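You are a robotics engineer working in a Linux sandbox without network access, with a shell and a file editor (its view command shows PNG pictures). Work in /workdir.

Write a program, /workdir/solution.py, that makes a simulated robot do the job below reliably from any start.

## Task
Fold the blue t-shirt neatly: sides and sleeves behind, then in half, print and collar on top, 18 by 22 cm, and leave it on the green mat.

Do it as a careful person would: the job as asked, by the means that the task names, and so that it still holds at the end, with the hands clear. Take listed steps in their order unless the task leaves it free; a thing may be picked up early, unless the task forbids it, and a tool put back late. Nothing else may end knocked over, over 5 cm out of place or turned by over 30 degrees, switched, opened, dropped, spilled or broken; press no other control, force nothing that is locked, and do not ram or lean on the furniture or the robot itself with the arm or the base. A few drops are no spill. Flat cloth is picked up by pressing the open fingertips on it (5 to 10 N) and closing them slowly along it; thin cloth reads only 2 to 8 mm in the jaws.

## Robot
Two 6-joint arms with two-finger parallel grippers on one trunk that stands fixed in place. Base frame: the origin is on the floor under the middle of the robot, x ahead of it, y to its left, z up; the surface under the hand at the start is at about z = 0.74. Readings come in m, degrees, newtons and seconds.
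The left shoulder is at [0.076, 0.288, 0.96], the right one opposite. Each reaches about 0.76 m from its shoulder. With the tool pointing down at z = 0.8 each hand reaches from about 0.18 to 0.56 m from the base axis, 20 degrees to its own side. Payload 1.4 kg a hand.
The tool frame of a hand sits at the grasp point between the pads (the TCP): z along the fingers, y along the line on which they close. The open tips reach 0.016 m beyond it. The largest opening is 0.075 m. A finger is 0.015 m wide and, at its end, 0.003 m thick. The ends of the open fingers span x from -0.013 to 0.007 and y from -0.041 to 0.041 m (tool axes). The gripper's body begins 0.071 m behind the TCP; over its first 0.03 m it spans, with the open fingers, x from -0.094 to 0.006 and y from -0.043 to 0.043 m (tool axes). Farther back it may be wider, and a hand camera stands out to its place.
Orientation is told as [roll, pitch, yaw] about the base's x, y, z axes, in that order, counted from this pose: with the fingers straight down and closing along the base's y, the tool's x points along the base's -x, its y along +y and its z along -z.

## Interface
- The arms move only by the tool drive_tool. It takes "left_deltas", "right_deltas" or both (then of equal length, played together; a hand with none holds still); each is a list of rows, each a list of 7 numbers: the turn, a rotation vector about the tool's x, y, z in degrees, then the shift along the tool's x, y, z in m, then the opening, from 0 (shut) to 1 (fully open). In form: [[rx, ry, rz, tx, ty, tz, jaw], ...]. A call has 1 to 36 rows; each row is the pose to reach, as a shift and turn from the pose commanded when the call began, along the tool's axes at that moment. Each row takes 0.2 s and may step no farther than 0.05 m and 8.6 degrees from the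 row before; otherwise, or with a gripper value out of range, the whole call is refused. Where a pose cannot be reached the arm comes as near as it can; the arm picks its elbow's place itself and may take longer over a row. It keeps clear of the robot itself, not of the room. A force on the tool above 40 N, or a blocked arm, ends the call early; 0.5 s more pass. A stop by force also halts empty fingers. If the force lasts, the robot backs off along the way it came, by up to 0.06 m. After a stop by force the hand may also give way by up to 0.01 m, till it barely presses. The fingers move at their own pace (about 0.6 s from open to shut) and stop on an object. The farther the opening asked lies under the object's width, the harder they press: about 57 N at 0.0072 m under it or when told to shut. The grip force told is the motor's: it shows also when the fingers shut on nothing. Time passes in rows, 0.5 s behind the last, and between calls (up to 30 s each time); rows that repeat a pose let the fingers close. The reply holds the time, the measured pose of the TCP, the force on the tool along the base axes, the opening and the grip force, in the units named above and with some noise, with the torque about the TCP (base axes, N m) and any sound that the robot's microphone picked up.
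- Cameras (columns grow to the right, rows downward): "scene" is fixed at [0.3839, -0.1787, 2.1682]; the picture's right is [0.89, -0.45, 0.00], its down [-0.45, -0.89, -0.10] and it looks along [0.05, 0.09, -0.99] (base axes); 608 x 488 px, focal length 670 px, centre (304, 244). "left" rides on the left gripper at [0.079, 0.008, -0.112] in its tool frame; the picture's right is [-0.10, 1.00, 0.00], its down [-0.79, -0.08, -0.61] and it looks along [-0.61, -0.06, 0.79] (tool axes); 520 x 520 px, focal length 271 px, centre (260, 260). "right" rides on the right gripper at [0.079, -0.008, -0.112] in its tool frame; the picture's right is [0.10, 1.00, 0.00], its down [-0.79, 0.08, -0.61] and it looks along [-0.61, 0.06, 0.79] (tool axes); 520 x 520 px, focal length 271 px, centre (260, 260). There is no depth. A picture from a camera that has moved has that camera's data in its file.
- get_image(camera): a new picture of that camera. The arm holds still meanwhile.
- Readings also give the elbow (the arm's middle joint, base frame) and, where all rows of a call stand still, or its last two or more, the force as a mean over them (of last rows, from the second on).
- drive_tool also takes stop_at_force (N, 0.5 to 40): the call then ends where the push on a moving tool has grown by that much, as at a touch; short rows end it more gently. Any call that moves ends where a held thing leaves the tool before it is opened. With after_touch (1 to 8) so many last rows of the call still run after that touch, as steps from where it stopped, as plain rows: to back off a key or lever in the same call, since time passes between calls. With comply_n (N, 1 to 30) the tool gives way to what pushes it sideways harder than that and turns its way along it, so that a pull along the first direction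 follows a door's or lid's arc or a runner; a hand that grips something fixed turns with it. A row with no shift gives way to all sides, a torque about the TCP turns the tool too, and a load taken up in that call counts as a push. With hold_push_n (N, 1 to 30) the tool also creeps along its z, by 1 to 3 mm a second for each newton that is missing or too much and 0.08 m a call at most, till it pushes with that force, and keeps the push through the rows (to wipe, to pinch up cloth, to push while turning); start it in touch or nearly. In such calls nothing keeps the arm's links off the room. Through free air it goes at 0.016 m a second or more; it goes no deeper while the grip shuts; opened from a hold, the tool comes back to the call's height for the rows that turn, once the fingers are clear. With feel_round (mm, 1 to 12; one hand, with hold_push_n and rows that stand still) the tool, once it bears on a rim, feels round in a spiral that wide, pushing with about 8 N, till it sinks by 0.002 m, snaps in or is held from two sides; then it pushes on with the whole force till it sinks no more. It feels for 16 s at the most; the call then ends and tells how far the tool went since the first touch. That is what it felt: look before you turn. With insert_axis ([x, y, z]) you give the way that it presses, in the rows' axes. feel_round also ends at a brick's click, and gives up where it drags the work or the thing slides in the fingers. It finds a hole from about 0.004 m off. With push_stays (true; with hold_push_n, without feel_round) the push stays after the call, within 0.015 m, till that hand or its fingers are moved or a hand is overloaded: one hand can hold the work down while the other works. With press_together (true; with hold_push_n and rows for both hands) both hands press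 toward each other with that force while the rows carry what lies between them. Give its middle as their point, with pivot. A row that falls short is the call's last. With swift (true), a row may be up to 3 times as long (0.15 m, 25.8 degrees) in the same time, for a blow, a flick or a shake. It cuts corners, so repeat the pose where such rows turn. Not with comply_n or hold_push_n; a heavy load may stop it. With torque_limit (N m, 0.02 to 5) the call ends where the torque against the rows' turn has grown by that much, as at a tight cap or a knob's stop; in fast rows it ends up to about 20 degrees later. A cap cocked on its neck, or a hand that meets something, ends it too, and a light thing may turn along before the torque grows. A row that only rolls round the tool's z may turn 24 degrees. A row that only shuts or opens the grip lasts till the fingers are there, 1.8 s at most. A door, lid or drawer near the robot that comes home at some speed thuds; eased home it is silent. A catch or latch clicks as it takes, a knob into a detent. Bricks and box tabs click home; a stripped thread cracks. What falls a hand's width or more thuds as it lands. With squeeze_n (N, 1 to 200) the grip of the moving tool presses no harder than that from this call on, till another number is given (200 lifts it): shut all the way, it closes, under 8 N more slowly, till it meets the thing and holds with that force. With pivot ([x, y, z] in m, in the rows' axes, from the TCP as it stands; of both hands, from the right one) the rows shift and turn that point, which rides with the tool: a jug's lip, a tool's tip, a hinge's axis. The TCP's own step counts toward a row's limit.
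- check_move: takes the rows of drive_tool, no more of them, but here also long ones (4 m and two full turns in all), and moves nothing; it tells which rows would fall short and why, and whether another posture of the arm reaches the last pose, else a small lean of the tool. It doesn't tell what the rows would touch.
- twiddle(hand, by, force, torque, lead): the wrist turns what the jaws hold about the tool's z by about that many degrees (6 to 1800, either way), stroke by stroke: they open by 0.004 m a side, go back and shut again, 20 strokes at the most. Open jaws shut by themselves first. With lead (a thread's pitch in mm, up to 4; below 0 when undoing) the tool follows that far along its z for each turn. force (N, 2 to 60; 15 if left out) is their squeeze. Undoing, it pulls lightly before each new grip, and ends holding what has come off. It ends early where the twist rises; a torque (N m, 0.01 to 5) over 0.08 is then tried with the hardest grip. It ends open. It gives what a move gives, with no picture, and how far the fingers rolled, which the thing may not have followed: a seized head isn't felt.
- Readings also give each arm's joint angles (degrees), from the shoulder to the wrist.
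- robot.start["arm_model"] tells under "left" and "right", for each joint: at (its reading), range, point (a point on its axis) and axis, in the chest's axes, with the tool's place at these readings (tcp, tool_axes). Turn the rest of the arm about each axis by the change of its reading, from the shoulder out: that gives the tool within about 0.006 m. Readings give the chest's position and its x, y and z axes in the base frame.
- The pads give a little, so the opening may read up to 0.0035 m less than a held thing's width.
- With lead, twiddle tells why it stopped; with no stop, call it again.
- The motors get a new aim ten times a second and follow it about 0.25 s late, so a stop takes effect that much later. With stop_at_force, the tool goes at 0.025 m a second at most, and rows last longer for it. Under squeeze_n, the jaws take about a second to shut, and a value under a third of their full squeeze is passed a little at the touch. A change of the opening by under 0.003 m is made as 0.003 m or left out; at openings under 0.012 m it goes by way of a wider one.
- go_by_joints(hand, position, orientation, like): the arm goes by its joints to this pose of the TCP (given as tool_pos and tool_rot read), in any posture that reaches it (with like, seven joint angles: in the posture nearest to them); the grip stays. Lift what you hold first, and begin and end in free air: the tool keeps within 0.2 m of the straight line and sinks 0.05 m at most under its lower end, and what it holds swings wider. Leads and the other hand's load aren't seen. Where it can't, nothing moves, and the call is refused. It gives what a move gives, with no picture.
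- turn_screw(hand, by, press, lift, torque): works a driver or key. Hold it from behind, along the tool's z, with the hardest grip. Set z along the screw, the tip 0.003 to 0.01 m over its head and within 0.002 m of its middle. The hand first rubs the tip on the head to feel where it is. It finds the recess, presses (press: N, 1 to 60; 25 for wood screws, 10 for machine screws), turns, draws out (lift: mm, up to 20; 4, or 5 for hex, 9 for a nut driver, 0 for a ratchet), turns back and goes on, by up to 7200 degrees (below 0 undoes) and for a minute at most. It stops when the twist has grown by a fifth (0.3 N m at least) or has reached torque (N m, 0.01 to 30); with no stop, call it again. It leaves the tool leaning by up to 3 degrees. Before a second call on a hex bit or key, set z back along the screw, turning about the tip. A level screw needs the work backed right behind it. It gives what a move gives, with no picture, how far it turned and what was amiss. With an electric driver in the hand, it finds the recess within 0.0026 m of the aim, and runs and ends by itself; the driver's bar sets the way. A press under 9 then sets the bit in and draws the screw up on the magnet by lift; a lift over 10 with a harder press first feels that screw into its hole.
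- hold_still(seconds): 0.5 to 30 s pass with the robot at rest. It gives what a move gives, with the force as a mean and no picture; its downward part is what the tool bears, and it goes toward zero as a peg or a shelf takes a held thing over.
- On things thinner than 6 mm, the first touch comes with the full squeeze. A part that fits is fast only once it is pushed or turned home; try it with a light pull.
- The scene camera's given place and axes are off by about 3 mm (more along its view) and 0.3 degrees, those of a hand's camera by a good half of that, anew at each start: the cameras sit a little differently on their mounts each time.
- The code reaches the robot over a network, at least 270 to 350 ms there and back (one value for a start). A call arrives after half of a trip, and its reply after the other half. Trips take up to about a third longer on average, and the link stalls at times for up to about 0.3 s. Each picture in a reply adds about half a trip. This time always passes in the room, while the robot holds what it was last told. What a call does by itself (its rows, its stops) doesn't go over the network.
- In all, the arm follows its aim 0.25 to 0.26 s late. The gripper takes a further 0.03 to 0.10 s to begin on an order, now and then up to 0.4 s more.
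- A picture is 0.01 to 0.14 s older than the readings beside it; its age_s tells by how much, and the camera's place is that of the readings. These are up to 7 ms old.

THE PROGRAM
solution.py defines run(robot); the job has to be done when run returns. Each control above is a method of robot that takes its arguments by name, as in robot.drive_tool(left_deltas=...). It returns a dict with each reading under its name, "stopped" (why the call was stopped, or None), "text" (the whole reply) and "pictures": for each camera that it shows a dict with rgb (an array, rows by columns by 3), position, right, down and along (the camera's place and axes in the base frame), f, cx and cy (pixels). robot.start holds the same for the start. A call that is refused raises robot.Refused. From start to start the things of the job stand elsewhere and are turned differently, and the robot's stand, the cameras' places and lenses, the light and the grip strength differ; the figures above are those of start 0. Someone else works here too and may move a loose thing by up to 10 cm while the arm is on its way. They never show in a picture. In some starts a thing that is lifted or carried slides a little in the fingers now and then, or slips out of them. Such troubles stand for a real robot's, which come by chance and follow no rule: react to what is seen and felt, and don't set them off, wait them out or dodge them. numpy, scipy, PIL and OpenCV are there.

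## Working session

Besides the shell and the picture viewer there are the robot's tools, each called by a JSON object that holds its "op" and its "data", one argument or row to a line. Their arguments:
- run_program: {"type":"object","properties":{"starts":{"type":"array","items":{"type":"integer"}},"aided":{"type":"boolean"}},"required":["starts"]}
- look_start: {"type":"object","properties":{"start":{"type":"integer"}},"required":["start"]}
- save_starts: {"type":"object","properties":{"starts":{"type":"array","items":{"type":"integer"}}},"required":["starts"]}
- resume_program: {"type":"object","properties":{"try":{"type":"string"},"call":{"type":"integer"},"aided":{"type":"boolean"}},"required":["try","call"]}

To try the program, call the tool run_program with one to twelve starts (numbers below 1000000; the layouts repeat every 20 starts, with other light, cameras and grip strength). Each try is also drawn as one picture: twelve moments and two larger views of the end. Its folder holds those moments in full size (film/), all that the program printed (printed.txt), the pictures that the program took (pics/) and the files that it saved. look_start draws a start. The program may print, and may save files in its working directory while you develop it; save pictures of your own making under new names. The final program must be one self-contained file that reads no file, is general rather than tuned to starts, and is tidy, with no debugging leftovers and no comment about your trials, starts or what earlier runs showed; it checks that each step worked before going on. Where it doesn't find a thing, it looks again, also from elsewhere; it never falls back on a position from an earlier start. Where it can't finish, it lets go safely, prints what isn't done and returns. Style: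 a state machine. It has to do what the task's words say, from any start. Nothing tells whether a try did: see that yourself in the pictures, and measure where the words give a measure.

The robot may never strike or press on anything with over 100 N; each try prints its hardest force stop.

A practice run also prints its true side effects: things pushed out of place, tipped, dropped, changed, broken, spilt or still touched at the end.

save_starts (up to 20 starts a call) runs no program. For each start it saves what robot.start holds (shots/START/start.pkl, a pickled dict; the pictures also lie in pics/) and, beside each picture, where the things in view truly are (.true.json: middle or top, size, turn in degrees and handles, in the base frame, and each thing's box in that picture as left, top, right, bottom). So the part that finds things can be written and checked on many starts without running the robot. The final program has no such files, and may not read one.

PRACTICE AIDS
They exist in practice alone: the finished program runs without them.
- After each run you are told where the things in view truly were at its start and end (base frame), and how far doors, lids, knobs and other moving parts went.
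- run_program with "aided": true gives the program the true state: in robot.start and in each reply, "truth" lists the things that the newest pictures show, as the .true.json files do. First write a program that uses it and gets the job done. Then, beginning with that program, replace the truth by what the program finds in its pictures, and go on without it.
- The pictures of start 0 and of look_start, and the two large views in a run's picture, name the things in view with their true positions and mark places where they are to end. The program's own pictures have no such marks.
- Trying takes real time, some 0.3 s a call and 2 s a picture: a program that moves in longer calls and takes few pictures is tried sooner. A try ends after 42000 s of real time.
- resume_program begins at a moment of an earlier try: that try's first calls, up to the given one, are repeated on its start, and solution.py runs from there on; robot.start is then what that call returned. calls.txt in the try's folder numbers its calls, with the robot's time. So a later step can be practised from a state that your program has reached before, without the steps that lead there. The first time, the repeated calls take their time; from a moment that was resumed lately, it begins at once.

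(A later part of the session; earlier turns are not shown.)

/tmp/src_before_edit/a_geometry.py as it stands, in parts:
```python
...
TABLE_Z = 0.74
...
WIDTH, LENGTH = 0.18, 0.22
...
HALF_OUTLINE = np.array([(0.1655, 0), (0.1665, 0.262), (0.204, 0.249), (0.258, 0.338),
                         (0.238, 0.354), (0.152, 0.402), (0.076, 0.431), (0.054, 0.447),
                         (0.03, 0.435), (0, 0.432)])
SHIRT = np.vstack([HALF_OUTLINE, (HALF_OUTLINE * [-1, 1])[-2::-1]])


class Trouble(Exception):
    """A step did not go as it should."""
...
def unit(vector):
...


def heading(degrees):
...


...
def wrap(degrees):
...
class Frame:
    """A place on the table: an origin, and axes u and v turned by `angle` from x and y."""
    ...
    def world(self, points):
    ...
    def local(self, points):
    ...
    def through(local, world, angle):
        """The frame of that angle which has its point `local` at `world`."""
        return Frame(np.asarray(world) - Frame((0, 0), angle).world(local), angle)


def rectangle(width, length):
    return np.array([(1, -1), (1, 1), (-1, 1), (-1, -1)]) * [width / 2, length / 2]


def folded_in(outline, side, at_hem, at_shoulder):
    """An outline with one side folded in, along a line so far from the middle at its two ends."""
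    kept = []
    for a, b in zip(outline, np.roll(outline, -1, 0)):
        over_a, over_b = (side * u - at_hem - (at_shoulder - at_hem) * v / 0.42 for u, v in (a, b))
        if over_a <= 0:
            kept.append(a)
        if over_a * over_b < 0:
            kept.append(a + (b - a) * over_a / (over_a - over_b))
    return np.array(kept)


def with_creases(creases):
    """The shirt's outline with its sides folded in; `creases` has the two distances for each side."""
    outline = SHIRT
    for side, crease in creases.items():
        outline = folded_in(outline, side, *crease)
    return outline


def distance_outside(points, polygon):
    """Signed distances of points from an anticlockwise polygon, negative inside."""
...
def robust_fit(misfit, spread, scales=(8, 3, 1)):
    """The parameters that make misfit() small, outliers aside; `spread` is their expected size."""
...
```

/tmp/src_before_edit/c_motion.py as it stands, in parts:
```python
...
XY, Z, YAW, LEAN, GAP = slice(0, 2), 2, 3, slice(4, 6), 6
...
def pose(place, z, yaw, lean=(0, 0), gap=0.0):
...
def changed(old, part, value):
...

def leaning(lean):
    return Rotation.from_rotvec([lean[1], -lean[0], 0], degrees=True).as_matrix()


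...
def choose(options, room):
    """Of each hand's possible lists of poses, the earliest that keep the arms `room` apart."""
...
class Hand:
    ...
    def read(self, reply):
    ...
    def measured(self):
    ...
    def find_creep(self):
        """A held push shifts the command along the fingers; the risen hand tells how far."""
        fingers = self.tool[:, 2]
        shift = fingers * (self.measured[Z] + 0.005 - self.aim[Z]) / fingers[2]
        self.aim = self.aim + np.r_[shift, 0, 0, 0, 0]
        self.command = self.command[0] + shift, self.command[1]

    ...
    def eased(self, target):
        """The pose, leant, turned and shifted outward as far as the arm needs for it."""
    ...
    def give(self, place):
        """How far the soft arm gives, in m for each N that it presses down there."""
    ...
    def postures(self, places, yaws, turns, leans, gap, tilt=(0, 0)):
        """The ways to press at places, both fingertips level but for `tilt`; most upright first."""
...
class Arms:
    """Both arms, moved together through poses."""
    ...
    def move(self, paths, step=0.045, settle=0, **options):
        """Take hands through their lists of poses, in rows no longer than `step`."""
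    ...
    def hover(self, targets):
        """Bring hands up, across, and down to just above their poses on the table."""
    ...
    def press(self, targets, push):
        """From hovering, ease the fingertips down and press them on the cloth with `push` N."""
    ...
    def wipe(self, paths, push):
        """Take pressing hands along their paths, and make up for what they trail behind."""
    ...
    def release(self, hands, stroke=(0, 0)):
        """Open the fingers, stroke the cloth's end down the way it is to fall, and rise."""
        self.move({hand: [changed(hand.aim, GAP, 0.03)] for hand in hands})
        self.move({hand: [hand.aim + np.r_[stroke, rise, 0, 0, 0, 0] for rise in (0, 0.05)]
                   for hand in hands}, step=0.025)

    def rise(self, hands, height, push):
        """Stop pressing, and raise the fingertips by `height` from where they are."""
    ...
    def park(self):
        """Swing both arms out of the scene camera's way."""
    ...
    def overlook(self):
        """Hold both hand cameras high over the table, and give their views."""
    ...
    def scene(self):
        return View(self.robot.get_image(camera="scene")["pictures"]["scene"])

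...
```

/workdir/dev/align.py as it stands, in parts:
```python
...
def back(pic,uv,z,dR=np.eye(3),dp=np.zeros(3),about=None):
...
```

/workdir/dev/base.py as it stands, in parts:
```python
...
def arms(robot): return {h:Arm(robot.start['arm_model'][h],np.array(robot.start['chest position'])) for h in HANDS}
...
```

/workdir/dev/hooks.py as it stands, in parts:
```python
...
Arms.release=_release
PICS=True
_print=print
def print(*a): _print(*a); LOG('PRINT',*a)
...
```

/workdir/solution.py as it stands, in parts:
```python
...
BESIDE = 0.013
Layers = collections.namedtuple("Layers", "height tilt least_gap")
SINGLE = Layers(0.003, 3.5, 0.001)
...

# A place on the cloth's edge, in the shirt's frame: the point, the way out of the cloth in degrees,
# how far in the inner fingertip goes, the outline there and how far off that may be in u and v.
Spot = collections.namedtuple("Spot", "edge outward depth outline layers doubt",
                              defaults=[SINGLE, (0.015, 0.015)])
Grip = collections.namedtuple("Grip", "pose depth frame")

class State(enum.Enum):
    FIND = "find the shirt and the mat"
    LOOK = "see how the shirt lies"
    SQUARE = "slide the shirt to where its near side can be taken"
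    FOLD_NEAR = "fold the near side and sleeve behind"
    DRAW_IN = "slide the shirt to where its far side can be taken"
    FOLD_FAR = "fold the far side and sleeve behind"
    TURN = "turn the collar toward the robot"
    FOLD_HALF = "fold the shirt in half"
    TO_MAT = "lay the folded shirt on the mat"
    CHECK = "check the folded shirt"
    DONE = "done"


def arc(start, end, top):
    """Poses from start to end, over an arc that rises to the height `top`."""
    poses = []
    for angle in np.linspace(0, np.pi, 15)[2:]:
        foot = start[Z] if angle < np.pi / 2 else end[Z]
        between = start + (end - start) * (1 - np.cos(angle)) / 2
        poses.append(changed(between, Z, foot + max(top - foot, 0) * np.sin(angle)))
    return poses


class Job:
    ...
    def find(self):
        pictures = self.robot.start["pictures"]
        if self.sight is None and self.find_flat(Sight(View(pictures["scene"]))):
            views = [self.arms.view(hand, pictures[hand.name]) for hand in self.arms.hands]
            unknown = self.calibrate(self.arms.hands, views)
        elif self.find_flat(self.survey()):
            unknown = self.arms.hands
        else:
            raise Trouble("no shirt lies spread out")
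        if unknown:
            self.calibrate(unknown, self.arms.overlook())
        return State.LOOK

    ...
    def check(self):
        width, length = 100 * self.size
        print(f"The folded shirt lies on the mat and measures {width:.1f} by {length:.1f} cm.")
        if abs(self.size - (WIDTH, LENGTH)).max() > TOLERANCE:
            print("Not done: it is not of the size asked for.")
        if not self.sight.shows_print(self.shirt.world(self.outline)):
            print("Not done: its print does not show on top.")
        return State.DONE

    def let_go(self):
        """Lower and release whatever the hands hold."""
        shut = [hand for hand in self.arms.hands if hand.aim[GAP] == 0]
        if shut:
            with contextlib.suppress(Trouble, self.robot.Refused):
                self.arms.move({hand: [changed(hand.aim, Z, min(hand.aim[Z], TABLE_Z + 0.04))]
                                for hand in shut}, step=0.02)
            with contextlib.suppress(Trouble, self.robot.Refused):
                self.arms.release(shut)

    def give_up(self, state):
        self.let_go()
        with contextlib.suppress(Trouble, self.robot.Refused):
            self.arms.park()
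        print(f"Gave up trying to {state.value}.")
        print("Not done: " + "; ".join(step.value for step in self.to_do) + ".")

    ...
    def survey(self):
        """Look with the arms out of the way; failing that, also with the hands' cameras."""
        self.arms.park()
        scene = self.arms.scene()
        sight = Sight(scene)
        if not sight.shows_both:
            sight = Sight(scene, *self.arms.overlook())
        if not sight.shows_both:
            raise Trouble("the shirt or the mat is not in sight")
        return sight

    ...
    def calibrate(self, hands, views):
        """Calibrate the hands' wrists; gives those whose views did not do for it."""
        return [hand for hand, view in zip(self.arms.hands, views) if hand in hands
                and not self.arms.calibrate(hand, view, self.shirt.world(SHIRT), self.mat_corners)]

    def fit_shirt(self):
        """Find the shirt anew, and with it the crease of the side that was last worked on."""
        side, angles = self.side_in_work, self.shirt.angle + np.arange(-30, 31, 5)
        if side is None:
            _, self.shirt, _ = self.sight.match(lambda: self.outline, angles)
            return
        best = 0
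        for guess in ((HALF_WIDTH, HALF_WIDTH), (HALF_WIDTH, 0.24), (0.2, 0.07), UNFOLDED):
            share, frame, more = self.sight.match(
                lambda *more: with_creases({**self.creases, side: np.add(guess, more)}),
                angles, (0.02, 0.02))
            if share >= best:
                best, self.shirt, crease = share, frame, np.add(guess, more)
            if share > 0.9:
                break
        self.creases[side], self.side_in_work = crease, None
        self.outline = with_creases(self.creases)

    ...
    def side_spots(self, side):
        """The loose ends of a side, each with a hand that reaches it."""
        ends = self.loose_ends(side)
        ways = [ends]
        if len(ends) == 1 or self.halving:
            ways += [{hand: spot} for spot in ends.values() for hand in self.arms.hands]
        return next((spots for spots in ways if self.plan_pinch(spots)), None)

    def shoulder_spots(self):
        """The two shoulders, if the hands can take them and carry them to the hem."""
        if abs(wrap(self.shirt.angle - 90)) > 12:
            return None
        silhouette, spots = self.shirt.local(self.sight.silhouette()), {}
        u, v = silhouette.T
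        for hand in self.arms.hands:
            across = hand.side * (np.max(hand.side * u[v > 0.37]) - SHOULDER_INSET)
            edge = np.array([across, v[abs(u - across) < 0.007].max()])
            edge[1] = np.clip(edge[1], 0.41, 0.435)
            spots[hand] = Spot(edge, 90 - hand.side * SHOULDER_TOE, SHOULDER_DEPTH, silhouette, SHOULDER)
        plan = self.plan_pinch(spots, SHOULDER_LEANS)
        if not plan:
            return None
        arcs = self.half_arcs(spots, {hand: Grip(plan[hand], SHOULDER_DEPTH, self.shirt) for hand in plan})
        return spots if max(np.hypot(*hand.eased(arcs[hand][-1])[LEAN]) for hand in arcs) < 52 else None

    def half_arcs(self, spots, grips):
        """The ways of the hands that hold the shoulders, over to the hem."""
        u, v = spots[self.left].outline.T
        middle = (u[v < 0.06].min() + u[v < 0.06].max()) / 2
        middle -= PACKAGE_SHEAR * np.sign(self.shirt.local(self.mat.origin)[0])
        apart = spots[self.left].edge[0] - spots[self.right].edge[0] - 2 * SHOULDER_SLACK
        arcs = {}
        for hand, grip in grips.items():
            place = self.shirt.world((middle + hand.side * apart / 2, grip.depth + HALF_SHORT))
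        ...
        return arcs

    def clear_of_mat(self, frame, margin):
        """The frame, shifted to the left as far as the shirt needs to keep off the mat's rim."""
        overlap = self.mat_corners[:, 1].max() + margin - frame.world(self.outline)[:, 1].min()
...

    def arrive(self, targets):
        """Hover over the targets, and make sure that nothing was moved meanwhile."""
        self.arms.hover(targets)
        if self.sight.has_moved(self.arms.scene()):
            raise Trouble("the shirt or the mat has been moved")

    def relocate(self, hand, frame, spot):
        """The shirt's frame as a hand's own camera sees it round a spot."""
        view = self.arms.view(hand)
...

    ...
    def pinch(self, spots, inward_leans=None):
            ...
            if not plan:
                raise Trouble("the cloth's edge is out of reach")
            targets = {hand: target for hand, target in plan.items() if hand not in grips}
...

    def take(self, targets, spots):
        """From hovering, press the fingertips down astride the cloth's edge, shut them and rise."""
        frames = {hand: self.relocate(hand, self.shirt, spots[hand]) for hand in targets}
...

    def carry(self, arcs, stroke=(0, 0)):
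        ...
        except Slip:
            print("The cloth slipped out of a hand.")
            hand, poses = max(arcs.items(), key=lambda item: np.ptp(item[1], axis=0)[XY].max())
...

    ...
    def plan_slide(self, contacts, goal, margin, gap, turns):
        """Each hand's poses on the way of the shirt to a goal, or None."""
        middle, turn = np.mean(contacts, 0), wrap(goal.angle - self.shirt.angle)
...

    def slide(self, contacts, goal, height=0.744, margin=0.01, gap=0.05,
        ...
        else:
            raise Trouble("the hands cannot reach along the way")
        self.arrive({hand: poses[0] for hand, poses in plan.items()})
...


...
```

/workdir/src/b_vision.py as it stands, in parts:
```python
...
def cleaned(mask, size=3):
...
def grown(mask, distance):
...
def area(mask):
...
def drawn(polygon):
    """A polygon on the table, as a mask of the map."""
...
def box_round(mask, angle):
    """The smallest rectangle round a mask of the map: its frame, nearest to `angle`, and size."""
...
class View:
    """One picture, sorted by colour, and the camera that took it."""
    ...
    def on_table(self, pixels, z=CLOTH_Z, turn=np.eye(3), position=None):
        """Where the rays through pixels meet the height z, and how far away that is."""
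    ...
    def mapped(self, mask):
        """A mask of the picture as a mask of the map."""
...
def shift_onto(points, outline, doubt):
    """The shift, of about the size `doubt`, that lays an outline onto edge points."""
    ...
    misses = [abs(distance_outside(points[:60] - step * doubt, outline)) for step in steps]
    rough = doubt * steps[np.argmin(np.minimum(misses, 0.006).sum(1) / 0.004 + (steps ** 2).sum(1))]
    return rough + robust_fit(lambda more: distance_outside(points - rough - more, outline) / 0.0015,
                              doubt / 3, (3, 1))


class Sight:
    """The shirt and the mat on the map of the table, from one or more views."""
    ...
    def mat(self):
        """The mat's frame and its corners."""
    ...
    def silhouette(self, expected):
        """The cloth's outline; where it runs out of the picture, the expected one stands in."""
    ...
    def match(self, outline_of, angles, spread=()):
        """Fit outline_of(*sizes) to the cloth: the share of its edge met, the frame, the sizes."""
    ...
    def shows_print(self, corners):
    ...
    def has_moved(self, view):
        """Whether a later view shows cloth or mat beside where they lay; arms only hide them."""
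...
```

View /tmp/r.png

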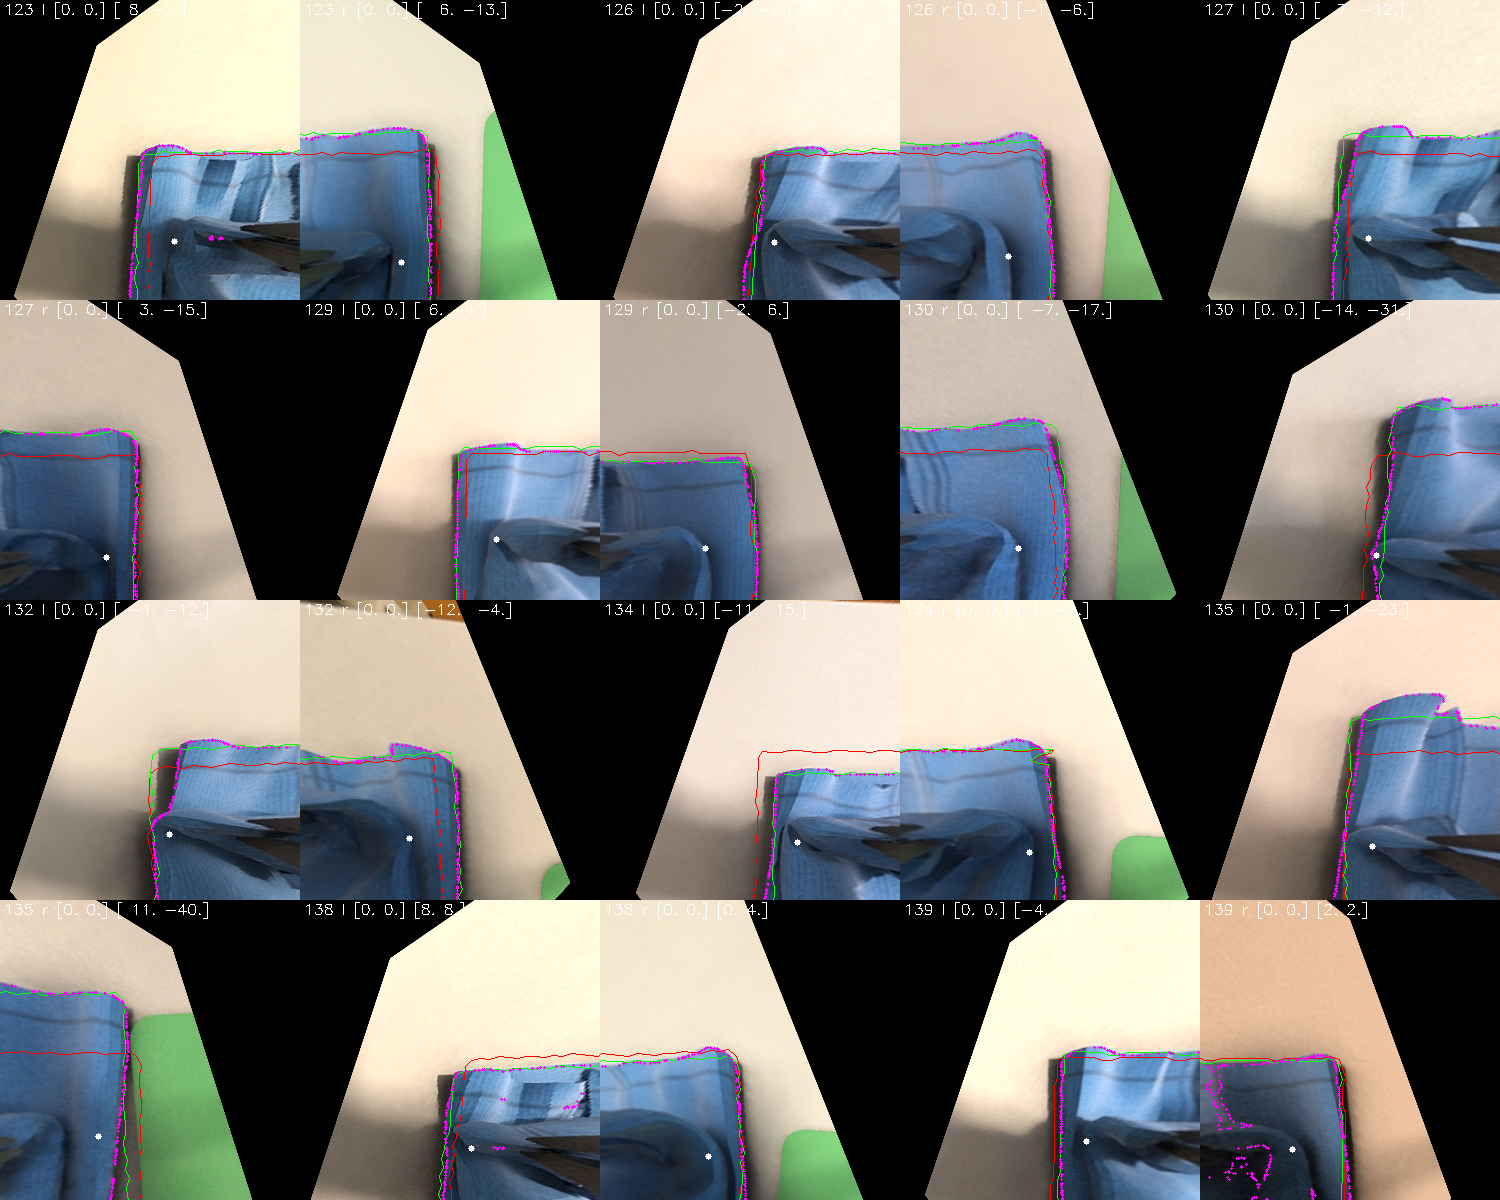

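View /tmp/s.png

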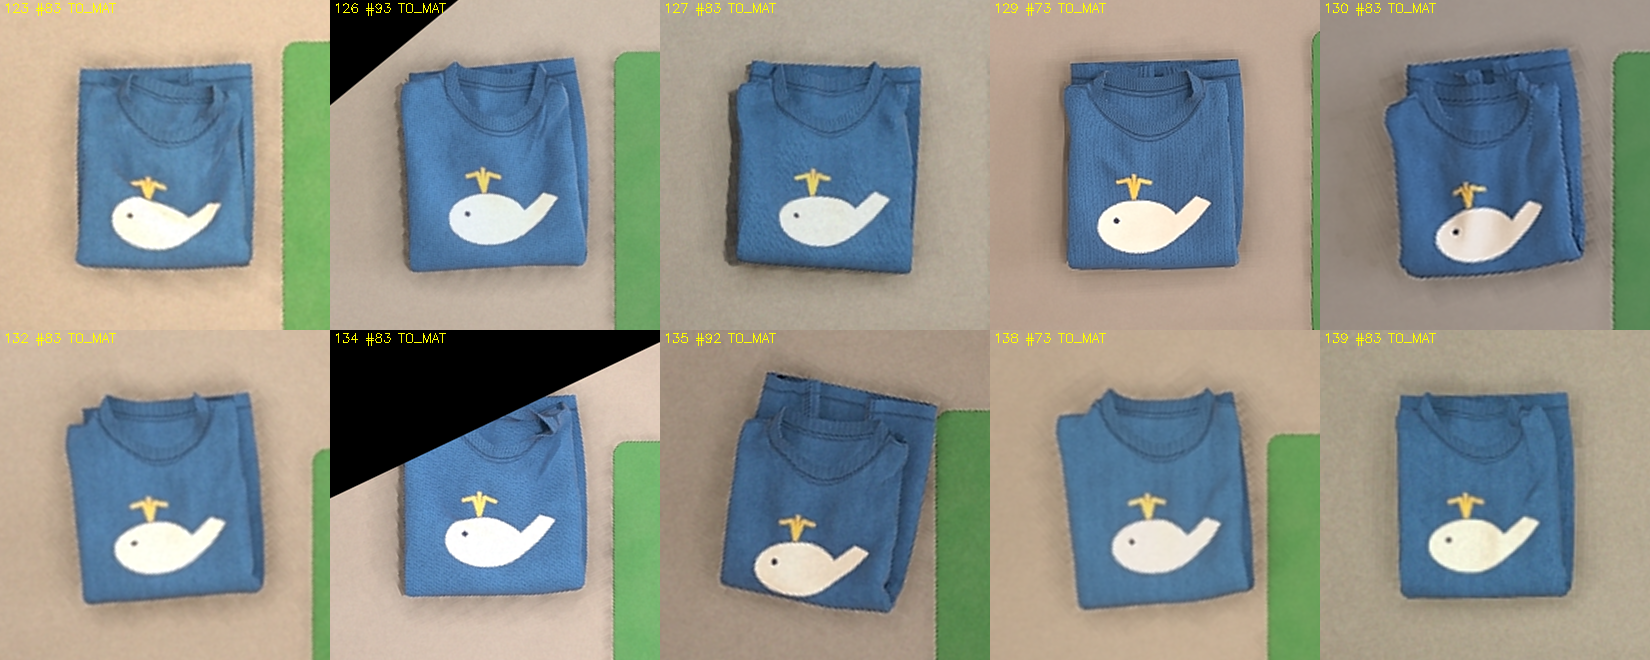

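```bash
cd /workdir && cat > src/d_job.py <<'E'


# ---------------------------------------------------------------- the job

# The shirt starts print down. Its sides are folded in on top, its collar is turned toward the
# robot, and its shoulders are carried over to the hem, which brings print and collar up.
NEAR, FAR = -1, 1
UNFOLDED = 0.3, 0.3
HALF_WIDTH = WIDTH / 2 - 0.003
FAR_BULGE = 0.002, 0.006        # the second side lies on the first, and creases wider than aimed
TOLERANCE = 0.025
PINCH_N, SLIDE_N = 6, 3
LEANS = [0] + [sign * lean for lean in range(6, 43, 6) for sign in (1, -1)]
PINCH_TURNS = 90, -90, 102, -78, 78, -102, 112, -68, 68, -112
SLIDE_TURNS = 90, -90, 0, 180, 45, -45, 135, -135
BESIDE = 0.013                  # the outer fingertip stands this far beside the cloth
DEEPER = 0, 0.004, 0.008        # so much farther in goes each new pinch after an empty one

# A stack of cloth: its height, the hand's tilt that sets one fingertip on it and the other on
# the table, and the least gap that the jaws read when they hold all of it.
Layers = collections.namedtuple("Layers", "height tilt least_gap")
SINGLE = Layers(0.003, 3.5, 0.001)
SHOULDER = Layers(0.005, 4.5, 0.0018)
PACKAGE = Layers(0.008, 14, 0.0037)

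# A side's two ends: where they are taken, how deep, and between which v they are looked for.
SLEEVE = (0.256, 0.337), 0.021, (0.27, 0.48)
HEM = (0.1655, 0.018), 0.023, (0.012, 0.05)

# The shoulders are taken this far from the sides and this deep, the jaws toed in by that angle.
# The hands lean apart to make room for each other, and leave some slack between them.
SHOULDER_INSET, SHOULDER_DEPTH, SHOULDER_TOE = 0.018, 0.033, 10
SHOULDER_LEANS, SHOULDER_SLACK = (28, 32, 36, 40), 0.008
# They rise this high, let go this high and this short of the hem, and stroke the collar down.
HALF_TOP, HALF_END, HALF_SHORT, HALF_STROKE = 0.12, 0.035, 0.038, 0.03
# The folded shirt is drawn by a side edge; its upper half is laid back for what it then slides.
PACKAGE_DEPTH, PACKAGE_LIFT, PACKAGE_SHEAR = 0.036, 0.028, 0.003

# A place on the cloth's edge, in the shirt's frame: the point, the way out of the cloth in
# degrees, how far in the inner fingertip goes, the outline, and how far off that may be in u, v.
Spot = collections.namedtuple("Spot", "edge outward depth outline layers doubt",
                              defaults=[SINGLE, (0.015, 0.015)])
Grip = collections.namedtuple("Grip", "pose depth frame")


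class State(enum.Enum):
    FIND = "find the shirt and the mat"
    LOOK = "see how the shirt lies"
    SQUARE = "slide the shirt to where its near side can be taken"
    FOLD_NEAR = "fold the near side and sleeve behind"
    DRAW_IN = "slide the shirt to where its far side can be taken"
    FOLD_FAR = "fold the far side and sleeve behind"
    TURN = "turn the collar toward the robot"
    FOLD_HALF = "fold the shirt in half"
    TO_MAT = "lay the folded shirt on the mat"
    CHECK = "check the folded shirt"
    DONE = "done"


def arc(start, end, top):
    """Poses from start to end, over an arc that rises to the height `top`."""
    poses = []
    for angle in np.linspace(0, np.pi, 15)[2:]:
        foot = start[Z] if angle < np.pi / 2 else end[Z]
        between = start + (end - start) * (1 - np.cos(angle)) / 2
        poses.append(changed(between, Z, foot + max(top - foot, 0) * np.sin(angle)))
    return poses


class Job:
    """The state machine. Every action ends in LOOK, which sees what it did and picks the next."""

    def __init__(self, robot):
        self.robot, self.arms = robot, Arms(robot)
        self.left, self.right = self.arms.hands
        self.sight = self.shirt = self.mat = self.mat_corners = self.size = None
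        self.outline = self.silhouette = SHIRT
        self.creases = {NEAR: UNFOLDED, FAR: UNFOLDED}
        self.side_in_work, self.halving, self.empty_pinches = None, False, 0
        self.to_do = [State.FOLD_NEAR, State.FOLD_FAR, State.FOLD_HALF, State.TO_MAT]

    def run(self):
        state, visits = State.FIND, collections.Counter()
        while state is not State.DONE:
            visits[state] += 1
            if visits[state] > (30 if state is State.LOOK else 6):
                self.give_up(state)
                return
            try:
                state = getattr(self, state.name.lower())()
            except (Trouble, self.robot.Refused) as trouble:
                print(f"While trying to {state.value}: {trouble}. Looking again.")
                self.let_go()
                state = State.LOOK if self.shirt else State.FIND

    # ------------------------------------------------------------ states

    def find(self):
        pictures = self.robot.start["pictures"]
        if self.sight is None and self.find_flat(Sight(View(pictures["scene"]))):
            views = [self.arms.view(hand, pictures[hand.name]) for hand in self.arms.hands]
            unknown = self.calibrate(self.arms.hands, views)
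        elif self.find_flat(self.survey()):
            unknown = self.arms.hands
        else:
            raise Trouble("no shirt lies spread out")
        if unknown:
            self.calibrate(unknown, self.arms.overlook())
        return State.LOOK

    def look(self):
        self.sight = self.survey()
        self.mat, self.mat_corners = self.sight.mat()
        box, size = box_round(self.sight.cloth, self.shirt.angle)
        if self.halving and size.max() < 1.5 * LENGTH:
            self.shirt, self.size, self.outline = box, size, rectangle(*size)
            on_mat = distance_outside(box.world(self.outline), self.mat_corners).max() < -0.002
            self.to_do = [] if on_mat else [State.TO_MAT]
            return State.CHECK if on_mat else State.TO_MAT
        self.fit_shirt()
        self.silhouette = self.shirt.local(self.sight.silhouette(self.shirt.world(self.outline)))
        loose = [fold for side, fold in ((NEAR, State.FOLD_NEAR), (FAR, State.FOLD_FAR))
                 if self.loose_ends(side)]
        self.to_do = loose + [State.FOLD_HALF, State.TO_MAT]
        if State.FOLD_NEAR in loose:
            return State.FOLD_NEAR if self.side_spots(NEAR) else State.SQUARE
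        if State.FOLD_FAR in loose:
            return State.FOLD_FAR if self.side_spots(FAR) else State.DRAW_IN
        return State.FOLD_HALF if self.shoulder_spots() else State.TURN

    def square(self):
        goal = self.clear_of_mat(Frame((0.495, -0.08), 0), 0.04)
        lead = np.sign((goal.origin - self.shirt.origin) @ self.shirt.u)
        self.slide([((0.06 * lead, 0.33), (0.02 * lead, 0.035)), ((0, 0.33), (-0.06, 0.035))], goal)
        return State.LOOK

    def fold_near(self):
        self.fold_side(NEAR, (HALF_WIDTH, HALF_WIDTH))
        return State.LOOK

    def draw_in(self):
        goal = self.clear_of_mat(Frame((0.305, -0.08), 2), 0.035)
        self.slide([((-0.045, 0.36), (-0.045, 0.05))], goal, gap=0.03)
        return State.LOOK

    def fold_far(self):
        near = np.clip(self.creases[NEAR], HALF_WIDTH - 0.01, HALF_WIDTH + 0.012)
        self.fold_side(FAR, 2 * HALF_WIDTH - near - FAR_BULGE)
        return State.LOOK

    def turn(self):
        goal = self.clear_of_mat(Frame((0.683, 0), 90), 0.015)
        self.slide([((0.02, 0.38), (-0.02, 0.13)), ((0.02, 0.38), (-0.02, 0.17))], goal,
                   height=0.748, margin=0.015)
        return State.LOOK

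    def fold_half(self):
        spots = self.shoulder_spots()
        arcs = self.half_arcs(spots, self.pinch(spots, SHOULDER_LEANS))
        self.halving = True
        if self.carry(arcs, short=2):
            self.arms.move({hand: [self.over_hem(hand, poses[-1])] for hand, poses in arcs.items()},
                           step=0.02, settle=1)
        self.arms.release(arcs, -HALF_STROKE * self.shirt.v)
        return State.LOOK

    def to_mat(self):
        """Draw the folded shirt by the edge that faces the mat, taken in line with its middle."""
        hand, quarters = self.right, round(wrap(self.shirt.angle - self.mat.angle) / 90)
        goal = Frame(self.mat.origin, self.mat.angle + 90 * quarters)
        across, along = self.shirt.local(goal.origin)
        side, in_line = np.sign(across), 0.06 * along / max(abs(across), 0.01)
        edge = np.array([side * self.size[0] / 2, np.clip(in_line - 0.01, -0.04, 0.03)])
        spot = Spot(edge, 90 - 90 * side, PACKAGE_DEPTH, self.outline, PACKAGE, (0.015, 0.0005))
        grip = self.pinch({hand: spot})[hand]
        held = side * (HALF_WIDTH - 0.008), grip.frame.local(grip.pose[XY])[1]
        start = changed(grip.pose, Z, TABLE_Z + PACKAGE_LIFT)
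        end = changed(start, XY, goal.world(held) + grip.frame.origin - self.shirt.origin)
        end[YAW] += wrap(goal.angle - self.shirt.angle)
        self.arms.move({hand: [start, end]}, step=0.015, settle=1)
        end[XY] += np.clip(end[XY] - hand.measured[XY], -0.03, 0.03)
        self.arms.move({hand: [changed(end, Z, TABLE_Z + 0.02)]}, step=0.01, settle=1)
        self.arms.release([hand])
        return State.LOOK

    def check(self):
        width, length = 100 * self.size
        print(f"The folded shirt lies on the mat and measures {width:.1f} by {length:.1f} cm.")
        if abs(self.size - (WIDTH, LENGTH)).max() > TOLERANCE:
            print("Not done: it is not of the size asked for.")
        if not self.sight.shows_print(self.shirt.world(self.outline)):
            print("Not done: its print does not show on top.")
        return State.DONE

    def let_go(self):
        """Lower and release whatever the hands hold."""
        shut = [hand for hand in self.arms.hands if hand.aim[GAP] == 0]
        if shut:
            with contextlib.suppress(Trouble, self.robot.Refused):
                self.arms.move({hand: [changed(hand.aim, Z, min(hand.aim[Z], TABLE_Z + 0.04))]
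                                for hand in shut}, step=0.02)
            with contextlib.suppress(Trouble, self.robot.Refused):
                self.arms.release(shut)

    def give_up(self, state):
        self.let_go()
        with contextlib.suppress(Trouble, self.robot.Refused):
            self.arms.park()
        print(f"Gave up trying to {state.value}.")
        print("Not done: " + "; ".join(step.value for step in self.to_do) + ".")

    # ------------------------------------------------------------ where things are

    def survey(self):
        """Look with the arms out of the way; failing that, also with the hands' cameras."""
        self.arms.park()
        scene = self.arms.scene()
        sight = Sight(scene)
        if not sight.shows_both:
            sight = Sight(scene, *self.arms.overlook())
        if not sight.shows_both:
            raise Trouble("the shirt or the mat is not in sight")
        return sight

    def find_flat(self, sight):
        """Take the places of the spread shirt and the mat from a sight, if it shows them."""
        self.sight = sight
        if not sight.shows_both:
            return False
        _, frame, _ = sight.match(lambda: SHIRT, range(-180, 180, 5))
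        covered = drawn(frame.world(SHIRT))
        if area(sight.blue & covered) < 0.35 * area(covered):
            return False
        self.shirt, (self.mat, self.mat_corners) = frame, sight.mat()
        return True

    def calibrate(self, hands, views):
        """Calibrate the hands' wrists; gives those whose views did not do for it."""
        return [hand for hand, view in zip(self.arms.hands, views) if hand in hands
                and not self.arms.calibrate(hand, view, self.shirt.world(SHIRT), self.mat_corners)]

    def fit_shirt(self):
        """Find the shirt anew, and with it the crease of the side that was last worked on."""
        side, angles = self.side_in_work, self.shirt.angle + np.arange(-30, 31, 5)
        if side is None:
            _, self.shirt, _ = self.sight.match(lambda: self.outline, angles)
            return
        best = 0
        for guess in ((HALF_WIDTH, HALF_WIDTH), (HALF_WIDTH, 0.24), (0.2, 0.07), UNFOLDED):
            share, frame, more = self.sight.match(
                lambda *more: with_creases({**self.creases, side: np.add(guess, more)}),
                angles, (0.02, 0.02))
            if share >= best:
                best, self.shirt, crease = share, frame, np.add(guess, more)
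            if share > 0.9:
                break
        self.creases[side], self.side_in_work = crease, None
        self.outline = with_creases(self.creases)

    def loose_ends(self, side):
        """A side's ends that still stick out: the sleeve for the left hand, the hem for the right."""
        (u, v), outward, ends = self.silhouette.T, 90 - 90 * side, {}
        for hand, (corner, depth, (low, high)) in ((self.left, SLEEVE), (self.right, HEM)):
            corner = np.multiply(corner, (side, 1))
            beyond = self.silhouette[(side * u > HALF_WIDTH + 0.035) & (low < v) & (v < high)]
            if distance_outside(corner[None], self.outline)[0] < 0.003:
                ends[hand] = Spot(corner, outward, depth, self.outline)
            elif len(beyond):
                farthest = beyond[np.argmax(side * beyond[:, 0])]
                ends[hand] = Spot(farthest, outward, depth, self.silhouette)
        return ends

    def side_spots(self, side):
        """The loose ends of a side, each with a hand that reaches it."""
        ends = self.loose_ends(side)
        ways = [ends]
        if len(ends) == 1 or self.halving:
            ways += [{hand: spot} for spot in ends.values() for hand in self.arms.hands]
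        return next((spots for spots in ways if self.plan_pinch(spots)), None)

    def shoulder_spots(self):
        """The two shoulders, if the hands can take them and carry them to the hem."""
        (u, v), spots = self.silhouette.T, {}
        if abs(wrap(self.shirt.angle - 90)) > 12 or v.max() < 0.38:
            return None
        for hand in self.arms.hands:
            corner = np.max(hand.side * u[v > 0.37])
            end = v[hand.side * u > corner - 0.013].max()
            edge = np.array([hand.side * (corner - SHOULDER_INSET), np.clip(end, 0.41, 0.432)])
            spots[hand] = Spot(edge, 90 - hand.side * SHOULDER_TOE, SHOULDER_DEPTH,
                               self.silhouette, SHOULDER)
        plan = self.plan_pinch(spots, SHOULDER_LEANS)
        if not plan:
            return None
        arcs = self.half_arcs(spots, {hand: Grip(target, SHOULDER_DEPTH, self.shirt)
                                      for hand, target in plan.items()})
        leans = [np.hypot(*hand.eased(poses[-1])[LEAN]) for hand, poses in arcs.items()]
        return spots if max(leans) < 52 else None

    def half_arcs(self, spots, grips):
        """The ways of the hands that hold the shoulders, over to the hem."""
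        u, v = self.silhouette.T
        hem = u[v < v.min() + 0.06]
        middle = (hem.min() + hem.max()) / 2
        middle -= PACKAGE_SHEAR * np.sign(self.shirt.local(self.mat.origin)[0])
        apart = spots[self.left].edge[0] - spots[self.right].edge[0] - SHOULDER_SLACK
        arcs = {}
        for hand, grip in grips.items():
            place = self.shirt.world((middle + hand.side * apart / 2, grip.depth + HALF_SHORT))
            end = changed(changed(grip.pose, XY, place), Z, TABLE_Z + HALF_END)
            arcs[hand] = arc(changed(grip.pose, Z, TABLE_Z + 0.015), end, TABLE_Z + HALF_TOP)
        return arcs

    def over_hem(self, hand, end):
        """The end of a hand's arc, shifted to where its camera now sees the hem's corner."""
        corner = Spot(np.array([hand.side * HALF_WIDTH, 0]), -90, 0, self.silhouette, SHOULDER)
        shift = self.relocate(hand, self.shirt, corner).origin - self.shirt.origin
        return changed(end, XY, end[XY] + shift + hand.aim[XY] - hand.measured[XY])

    def clear_of_mat(self, frame, margin):
        """The frame, shifted to the left as far as the shirt needs to keep off the mat's rim."""
        overlap = self.mat_corners[:, 1].max() + margin - frame.world(self.outline)[:, 1].min()
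        return Frame(frame.origin + (0, max(overlap, 0)), frame.angle)

    def arrive(self, targets):
        """Hover over the targets, and make sure that nothing was moved meanwhile."""
        self.arms.hover(targets)
        if self.sight.has_moved(self.arms.scene()):
            raise Trouble("the shirt or the mat has been moved")

    def relocate(self, hand, frame, spot):
        """The shirt's frame as a hand's own camera sees it round a spot."""
        view = self.arms.view(hand)
        points = frame.local(view.on_table(view.blue_edge, TABLE_Z + spot.layers.height)[0])
        points = points[np.linalg.norm(points - spot.edge, axis=1) < 0.09]
        if len(points) < 15:
            return frame
        shift = shift_onto(points, spot.outline, np.array(spot.doubt))
        return Frame(frame.world(shift), frame.angle)

    # ------------------------------------------------------------ handling cloth

    def plan_pinch(self, spots, apart=None):
        """Poses with one fingertip on the cloth and one beside it; `apart` gives leans apart."""
        options = {}
        for hand, spot in spots.items():
            angle, gap = self.shirt.angle + spot.outward, spot.depth + BESIDE
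            place = self.shirt.world(spot.edge) + heading(angle) * (gap / 2 - spot.depth)
            turns, leans = ([90 * hand.side], apart) if apart else (PINCH_TURNS, LEANS)
            options[hand] = hand.postures([place], [angle], turns, leans, gap,
                                          -spot.layers.tilt * heading(angle))
        plan = choose(options, 0.02)
        return plan and {hand: poses[0] for hand, poses in plan.items()}

    def pinch(self, spots, apart=None):
        """Take the cloth at its spots. While one hand holds on, an empty one tries again."""
        grips = {}
        for deeper in DEEPER[min(self.empty_pinches, len(DEEPER) - 1):]:
            aimed = {hand: spot._replace(depth=spot.depth + deeper) for hand, spot in spots.items()}
            plan = self.plan_pinch(aimed, apart)
            if not plan:
                self.empty_pinches = 0
                raise Trouble("the cloth's edge is out of reach")
            targets = {hand: target for hand, target in plan.items() if hand not in grips}
            (self.arms.hover if grips else self.arrive)(targets)
            grips.update(self.take(targets, aimed))
            empty = [hand for hand in spots if hand.gap < spots[hand].layers.least_gap]
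            if not empty:
                self.empty_pinches = 0
                return grips
            self.arms.release(empty)
            grips = {hand: grip for hand, grip in grips.items() if hand not in empty}
            if not grips:
                break
        self.empty_pinches += 1
        raise Trouble("the fingers did not get hold of the cloth")

    def take(self, targets, spots):
        """From hovering, press the fingertips down astride the cloth's edge, shut them and rise."""
        frames = {hand: self.relocate(hand, self.shirt, spots[hand]) for hand in targets}
        targets = {hand: shifted(target, frames[hand].origin - self.shirt.origin, -0.002)
                   for hand, target in targets.items()}
        self.arms.press(targets, PINCH_N)
        depths, inward = {}, {}
        for hand in targets:
            spot = spots[hand]
            inward[hand] = -heading(self.shirt.angle + spot.outward)
            edge = self.relocate(hand, frames[hand], spot).world(spot.edge)
            depth = (hand.measured[XY] - edge) @ inward[hand] + hand.gap / 2
            depths[hand] = np.clip(depth, spot.depth - 0.007, spot.depth + 0.007)
        self.arms.shut(inward, PINCH_N)
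        grips = {hand: Grip(changed(changed(target, XY, hand.measured[XY]), GAP, 0), depths[hand],
                            frames[hand]) for hand, target in targets.items()}
        self.arms.rise(targets, 0.008, PINCH_N)
        return grips

    def carry(self, arcs, short=0):
        """Carry held cloth along its arcs, but for `short` last poses; tells whether it held.

        After a slip the hands go on to the end if they are past the top, or else back."""
        try:
            self.arms.move({hand: poses[:len(poses) - short] for hand, poses in arcs.items()},
                           step=0.027, settle=1)
            return True
        except Slip:
            print("The cloth slipped out of a hand.")
        hand, poses = max(arcs.items(), key=lambda item: np.ptp(item[1], axis=0)[XY].max())
        at = int(np.argmin([np.linalg.norm(p[:3] - hand.measured[:3]) for p in poses]))
        rest = slice(at, None) if at > len(poses) / 2 else slice(at, None, -1)
        self.arms.move({hand: poses[rest] for hand, poses in arcs.items()}, step=0.027, settle=1)
        return False

    def fold_side(self, side, crease):
        """Fold a side in along a line that runs at u = `crease`, at the hem and the shoulder."""
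        spots, arcs = self.side_spots(side), {}
        grips = self.pinch(spots)
        self.side_in_work, outward = side, side * self.shirt.u
        for hand, grip in grips.items():
            u, v = spots[hand].edge
            flap = side * u - grip.depth - np.interp(v, (0, SIDE_LENGTH), crease)
            start = changed(grip.pose, Z, TABLE_Z + 0.006)
            end = pose(start[XY] - outward * (1.67 * flap + 0.021), TABLE_Z + 0.031, start[YAW],
                       10 * outward)
            arcs[hand] = arc(start, end, start[Z] + 0.85 * flap)
        self.carry(arcs)
        self.arms.release(arcs)

    def plan_slide(self, contacts, goal, margin, gap):
        """Each hand's poses on the way of the shirt to a goal, or None."""
        middle = np.mean(contacts, 0)
        frames = [self.shirt] + [self.clear_of_mat(self.shirt.toward(goal, share, middle), margin)
                                 for share in np.arange(1, 7) / 6]
        angles = [frame.angle for frame in frames]
        return choose({hand: hand.postures([frame.world(contact) for frame in frames], angles,
                                           SLIDE_TURNS, LEANS, gap)
                       for hand, contact in zip(self.arms.hands, contacts)}, 0.03)

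    def slide(self, contacts, goal, height=0.744, margin=0.01, gap=0.05):
        """Slide the shirt toward a goal under both hands, on the first contacts that serve."""
        for share, pair in itertools.product((1, 0.6, 0.3), contacts):
            stop = self.shirt.toward(goal, share, np.mean(pair, 0))
            plan = self.plan_slide(pair, stop, margin, gap)
            if plan:
                break
        else:
            raise Trouble("the hands cannot reach along the way")
        starts = {hand: changed(poses[0], Z, height) for hand, poses in plan.items()}
        self.arrive(starts)
        self.arms.press(starts, SLIDE_N)
        self.arms.wipe(plan, SLIDE_N)
        self.shirt = stop
        self.arms.rise(plan, 0.05, SLIDE_N)


def run(robot):
    Job(robot).run()
E
python - <<'E'
def sub(path, old, new):
    s=open(path).read(); assert s.count(old)==1,(path,old,s.count(old)); open(path,'w').write(s.replace(old,new))
G='/workdir/src/a_geometry.py'; V='/workdir/src/b_vision.py'; M='/workdir/src/c_motion.py'
sub(G,'''        return Frame(np.asarray(world) - Frame((0, 0), angle).world(local), angle)
''','''        return Frame(np.asarray(world) - Frame((0, 0), angle).world(local), angle)

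    def toward(self, goal, share, pivot):
        """The frame a share of the way to a goal, its point `pivot` going straight."""
        place = (1 - share) * self.world(pivot) + share * goal.world(pivot)
        return Frame.through(pivot, place, self.angle + share * wrap(goal.angle - self.angle))
''')
sub(G,'''(HALF_OUTLINE * [-1, 1])[-2::-1]])
''','''(HALF_OUTLINE * [-1, 1])[-2::-1]])
SIDE_LENGTH = 0.42
''')
sub(G,'''        over_a, over_b = (side * u - at_hem - (at_shoulder - at_hem) * v / 0.42 for u, v in (a, b))
''','''        over_a, over_b = (side * u - at_hem - (at_shoulder - at_hem) * v / SIDE_LENGTH
                          for u, v in (a, b))
''')
sub(G,'''"""The shirt's outline with its sides folded in; `creases` has the two distances for each side."""''','''"""The shirt's outline with its sides folded in; `creases` has two distances a side."""''')
sub(M,'''def leaning(lean):''','''def shifted(old, across, up=0):
    return old + np.r_[across, up, 0, 0, 0, 0]


def leaning(lean):''')
sub(M,'''        self.aim = self.aim + np.r_[shift, 0, 0, 0, 0]''','''        self.aim = shifted(self.aim, shift[XY], shift[Z])''')
sub(M,'''[hand.aim + np.r_[stroke, rise, 0, 0, 0, 0] for rise in (0, 0.05)]
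                   for hand in hands}, step=0.025)''','''[shifted(hand.aim, stroke), shifted(hand.aim, stroke, 0.05)]
                   for hand in hands}, step=0.025)''')
E
awk 'length>100 {print FILENAME":"FNR": "$0}' src/*.py
```

```text
src/b_vision.py:122:     return rough + robust_fit(lambda more: distance_outside(points - rough - more, outline) / 0.0015,
src/b_vision.py:185:         return any(area(cleaned(view.mapped(now) & grown(then, 0.12) & ~grown(then, 0.006))) > 0.0015
src/c_motion.py:169:         return wrap(self.zeros + angles), np.c_[self.base + chain[:, :1] * unit(outward), chain[:, 1]]
src/c_motion.py:260:                 steps.append((row, [(a[0] + t * shift, a[1] @ Rotation.from_rotvec(t * turn).as_matrix())
src/c_motion.py:311:             self.move({hand: [changed(hand.aim, XY, hand.aim[XY] + lag)] for hand, lag in lags.items()},
src/c_motion.py:324:             self.move({hand: [changed(changed(hand.aim, Z, hand.aim[Z] - push * hand.give(hand.aim[XY])),
src/d_job.py:261:         """A side's ends that still stick out: the sleeve for the left hand, the hem for the right."""
```

```bash
cd /workdir && python - <<'E'
def sub(path, old, new):
    s=open(path).read(); assert s.count(old)==1,(path,old,s.count(old)); open(path,'w').write(s.replace(old,new))
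G='/workdir/src/a_geometry.py'; V='/workdir/src/b_vision.py'; M='/workdir/src/c_motion.py'; J='/workdir/src/d_job.py'
sub(V,'''    rough = doubt * steps[np.argmin(np.minimum(misses, 0.006).sum(1) / 0.004 + (steps ** 2).sum(1))]
    return rough + robust_fit(lambda more: distance_outside(points - rough - more, outline) / 0.0015,
                              doubt / 3, (3, 1))
''','''    costs = np.minimum(misses, 0.006).sum(1) / 0.004 + (steps ** 2).sum(1)
    rough = doubt * steps[costs.argmin()]
    return rough + robust_fit(lambda x: distance_outside(points - rough - x, outline) / 0.0015,
                              doubt / 3, (3, 1))
''')
sub(V,'''        return any(area(cleaned(view.mapped(now) & grown(then, 0.12) & ~grown(then, 0.006))) > 0.0015
                   for now, then in ((view.blue, self.cloth), (view.green, self.felt)))''','''        beside = [view.mapped(now) & grown(then, 0.12) & ~grown(then, 0.006)
                  for now, then in ((view.blue, self.cloth), (view.green, self.felt))]
        return any(area(cleaned(mask)) > 0.0015 for mask in beside)''')
sub(M,'''        return wrap(self.zeros + angles), np.c_[self.base + chain[:, :1] * unit(outward), chain[:, 1]]
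''','''        points = np.c_[self.base + chain[:, :1] * unit(outward), chain[:, 1]]
        return wrap(self.zeros + angles), points
''')
sub(M,'''                steps.append((row, [(a[0] + t * shift, a[1] @ Rotation.from_rotvec(t * turn).as_matrix())
                                    for a, shift, turn in ways]))
''','''                commands = [(tcp + t * shift, tool @ Rotation.from_rotvec(t * turn).as_matrix())
                            for (tcp, tool), shift, turn in ways]
                steps.append((row, commands))
''')
sub(M,'''            self.move({hand: [changed(hand.aim, XY, hand.aim[XY] + lag)] for hand, lag in lags.items()},
''','''            self.move({hand: [shifted(hand.aim, lag)] for hand, lag in lags.items()},
''')
sub(M,'''            self.move({hand: [changed(changed(hand.aim, Z, hand.aim[Z] - push * hand.give(hand.aim[XY])),
                                      GAP, 0)] for hand in paths}, settle=2)
''','''            pressed = {hand: shifted(hand.aim, (0, 0), -push * hand.give(hand.aim[XY]))
                       for hand in paths}
            self.move({hand: [changed(aim, GAP, 0)] for hand, aim in pressed.items()}, settle=2)
''')
sub(J,'''"""A side's ends that still stick out: the sleeve for the left hand, the hem for the right."""''','''"""A side's ends that still stick out: the left hand's sleeve, the right hand's hem."""''')
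sub(J,'''        return changed(end, XY, end[XY] + shift + hand.aim[XY] - hand.measured[XY])''','''        return shifted(end, shift + hand.aim[XY] - hand.measured[XY])''')
E
awk 'length>100 {print FILENAME":"FNR": "$0}' src/*.py; python -m pyflakes --version 2>/dev/null; sed -i 's/^PICS=True/PICS=False/' dev/hooks.py; dev/build.sh dev/devlog.py dev/hooks.py; cat dev/fake3.py | head -80; time python dev/fake3.py 0 3 10 15 2>&1 | tail -30
```

```text
"""kinematic stand-in with drawn scene pictures"""
import sys,os,numpy as np,cv2,time
sys.path.insert(0,'/workdir/dev')
from common import load,project
from fake2 import Fake
os.chdir('/tmp'); ns={}; exec(open('/workdir/solution.py').read(),ns); globals().update({k:v for k,v in ns.items() if k[0]!='_' and k!='print'})
W={}
class F(Fake):
    def get_image(s,camera):
        r=Fake.get_image(s,camera)
        if camera=='scene':
            p=r['pictures']['scene']; im=p['rgb'].copy()
            for poly,col in ((W['mat'],(90,160,90)),(W['f'].world(W['o']),(60,100,160))):
                uv,_=project(p,np.c_[poly,np.full(len(poly),0.743)]); cv2.fillPoly(im,[np.round((uv-0.5)*16).astype(np.int32)],col,cv2.LINE_AA,4)
            p['rgb']=im
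        return r
def hook(name,fn): ns['_hook'](Job,name,fn)
def slid(s,r,*a,**k): W['f']=s.shirt
def side(s,r,side,c): W['c'][side]=c; W['o']=with_creases(W['c'])
def half(s,r): W['f']=Frame(W['f'].world((0,0.11)),W['f'].angle); W['o']=rectangle(0.18,0.22)
def mat(s,r): W['f']=Frame(s.mat.origin,90)
hook('slide',slid); hook('fold_side',side); hook('fold_half',half); hook('to_mat',mat)
L=[]
ns['LOG']=lambda *a:L.append(a)
for i in sys.argv[1:]:
    L.clear(); t0=time.time()
    i,*off=i.split(':'); d,t=load(int(i)); m=t['green mat']; c=np.array(t['blue t-shirt']['own_corners'])[:,:2]; hem=(c[0]+c[1])/2
    W.update(mat=Frame(m['top'][:2],0).world(rectangle(0.32,0.28)),f=Frame(hem+(eval(off[0]) if off else 0),bearing(np.array(t['blue t-shirt']['neck'][:2])-hem)-90),o=SHIRT,c={})
    f=F(int(i)); ns['_print']=lambda *a:None; ns['run'](f)
    print(i,off,'T',round(f.t),'cpu',round(time.time()-t0),' '.join(a[-1] for a in L if a[0]=='LOOK'),[a[1] for a in L if a[0]=='PRINT' and 'print does' not in a[1] and 'measures' not in a[1]],[a[1] for a in L if a[0]=='cal'])
    if os.environ.get('V'):
        for a in L:
            if a[0]=='SLIDE': print('   S',*[np.round(p[[0,1,3,4,5]]*[100,100,1,1,1]).astype(int) for p in a[1:]])
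            if a[0]=='  TOOK': print('   T',a[1],np.round(a[-1][[0,1,3,4,5]]*[100,100,1,1,1]).astype(int))
0 [] T 167 cpu 4 FOLD_NEAR DRAW_IN FOLD_FAR TURN FOLD_HALF TO_MAT CHECK [] [True, True]
3 [] T 168 cpu 4 FOLD_NEAR DRAW_IN FOLD_FAR TURN FOLD_HALF TO_MAT CHECK [] [True, True]
10 [] T 166 cpu 4 FOLD_NEAR DRAW_IN FOLD_FAR TURN FOLD_HALF TO_MAT CHECK [] [True, True]
15 [] T 170 cpu 4 FOLD_NEAR DRAW_IN FOLD_FAR TURN FOLD_HALF TO_MAT CHECK [] [True, True]
real	0m17.528s
user	0m16.933s
sys	0m0.719s
```

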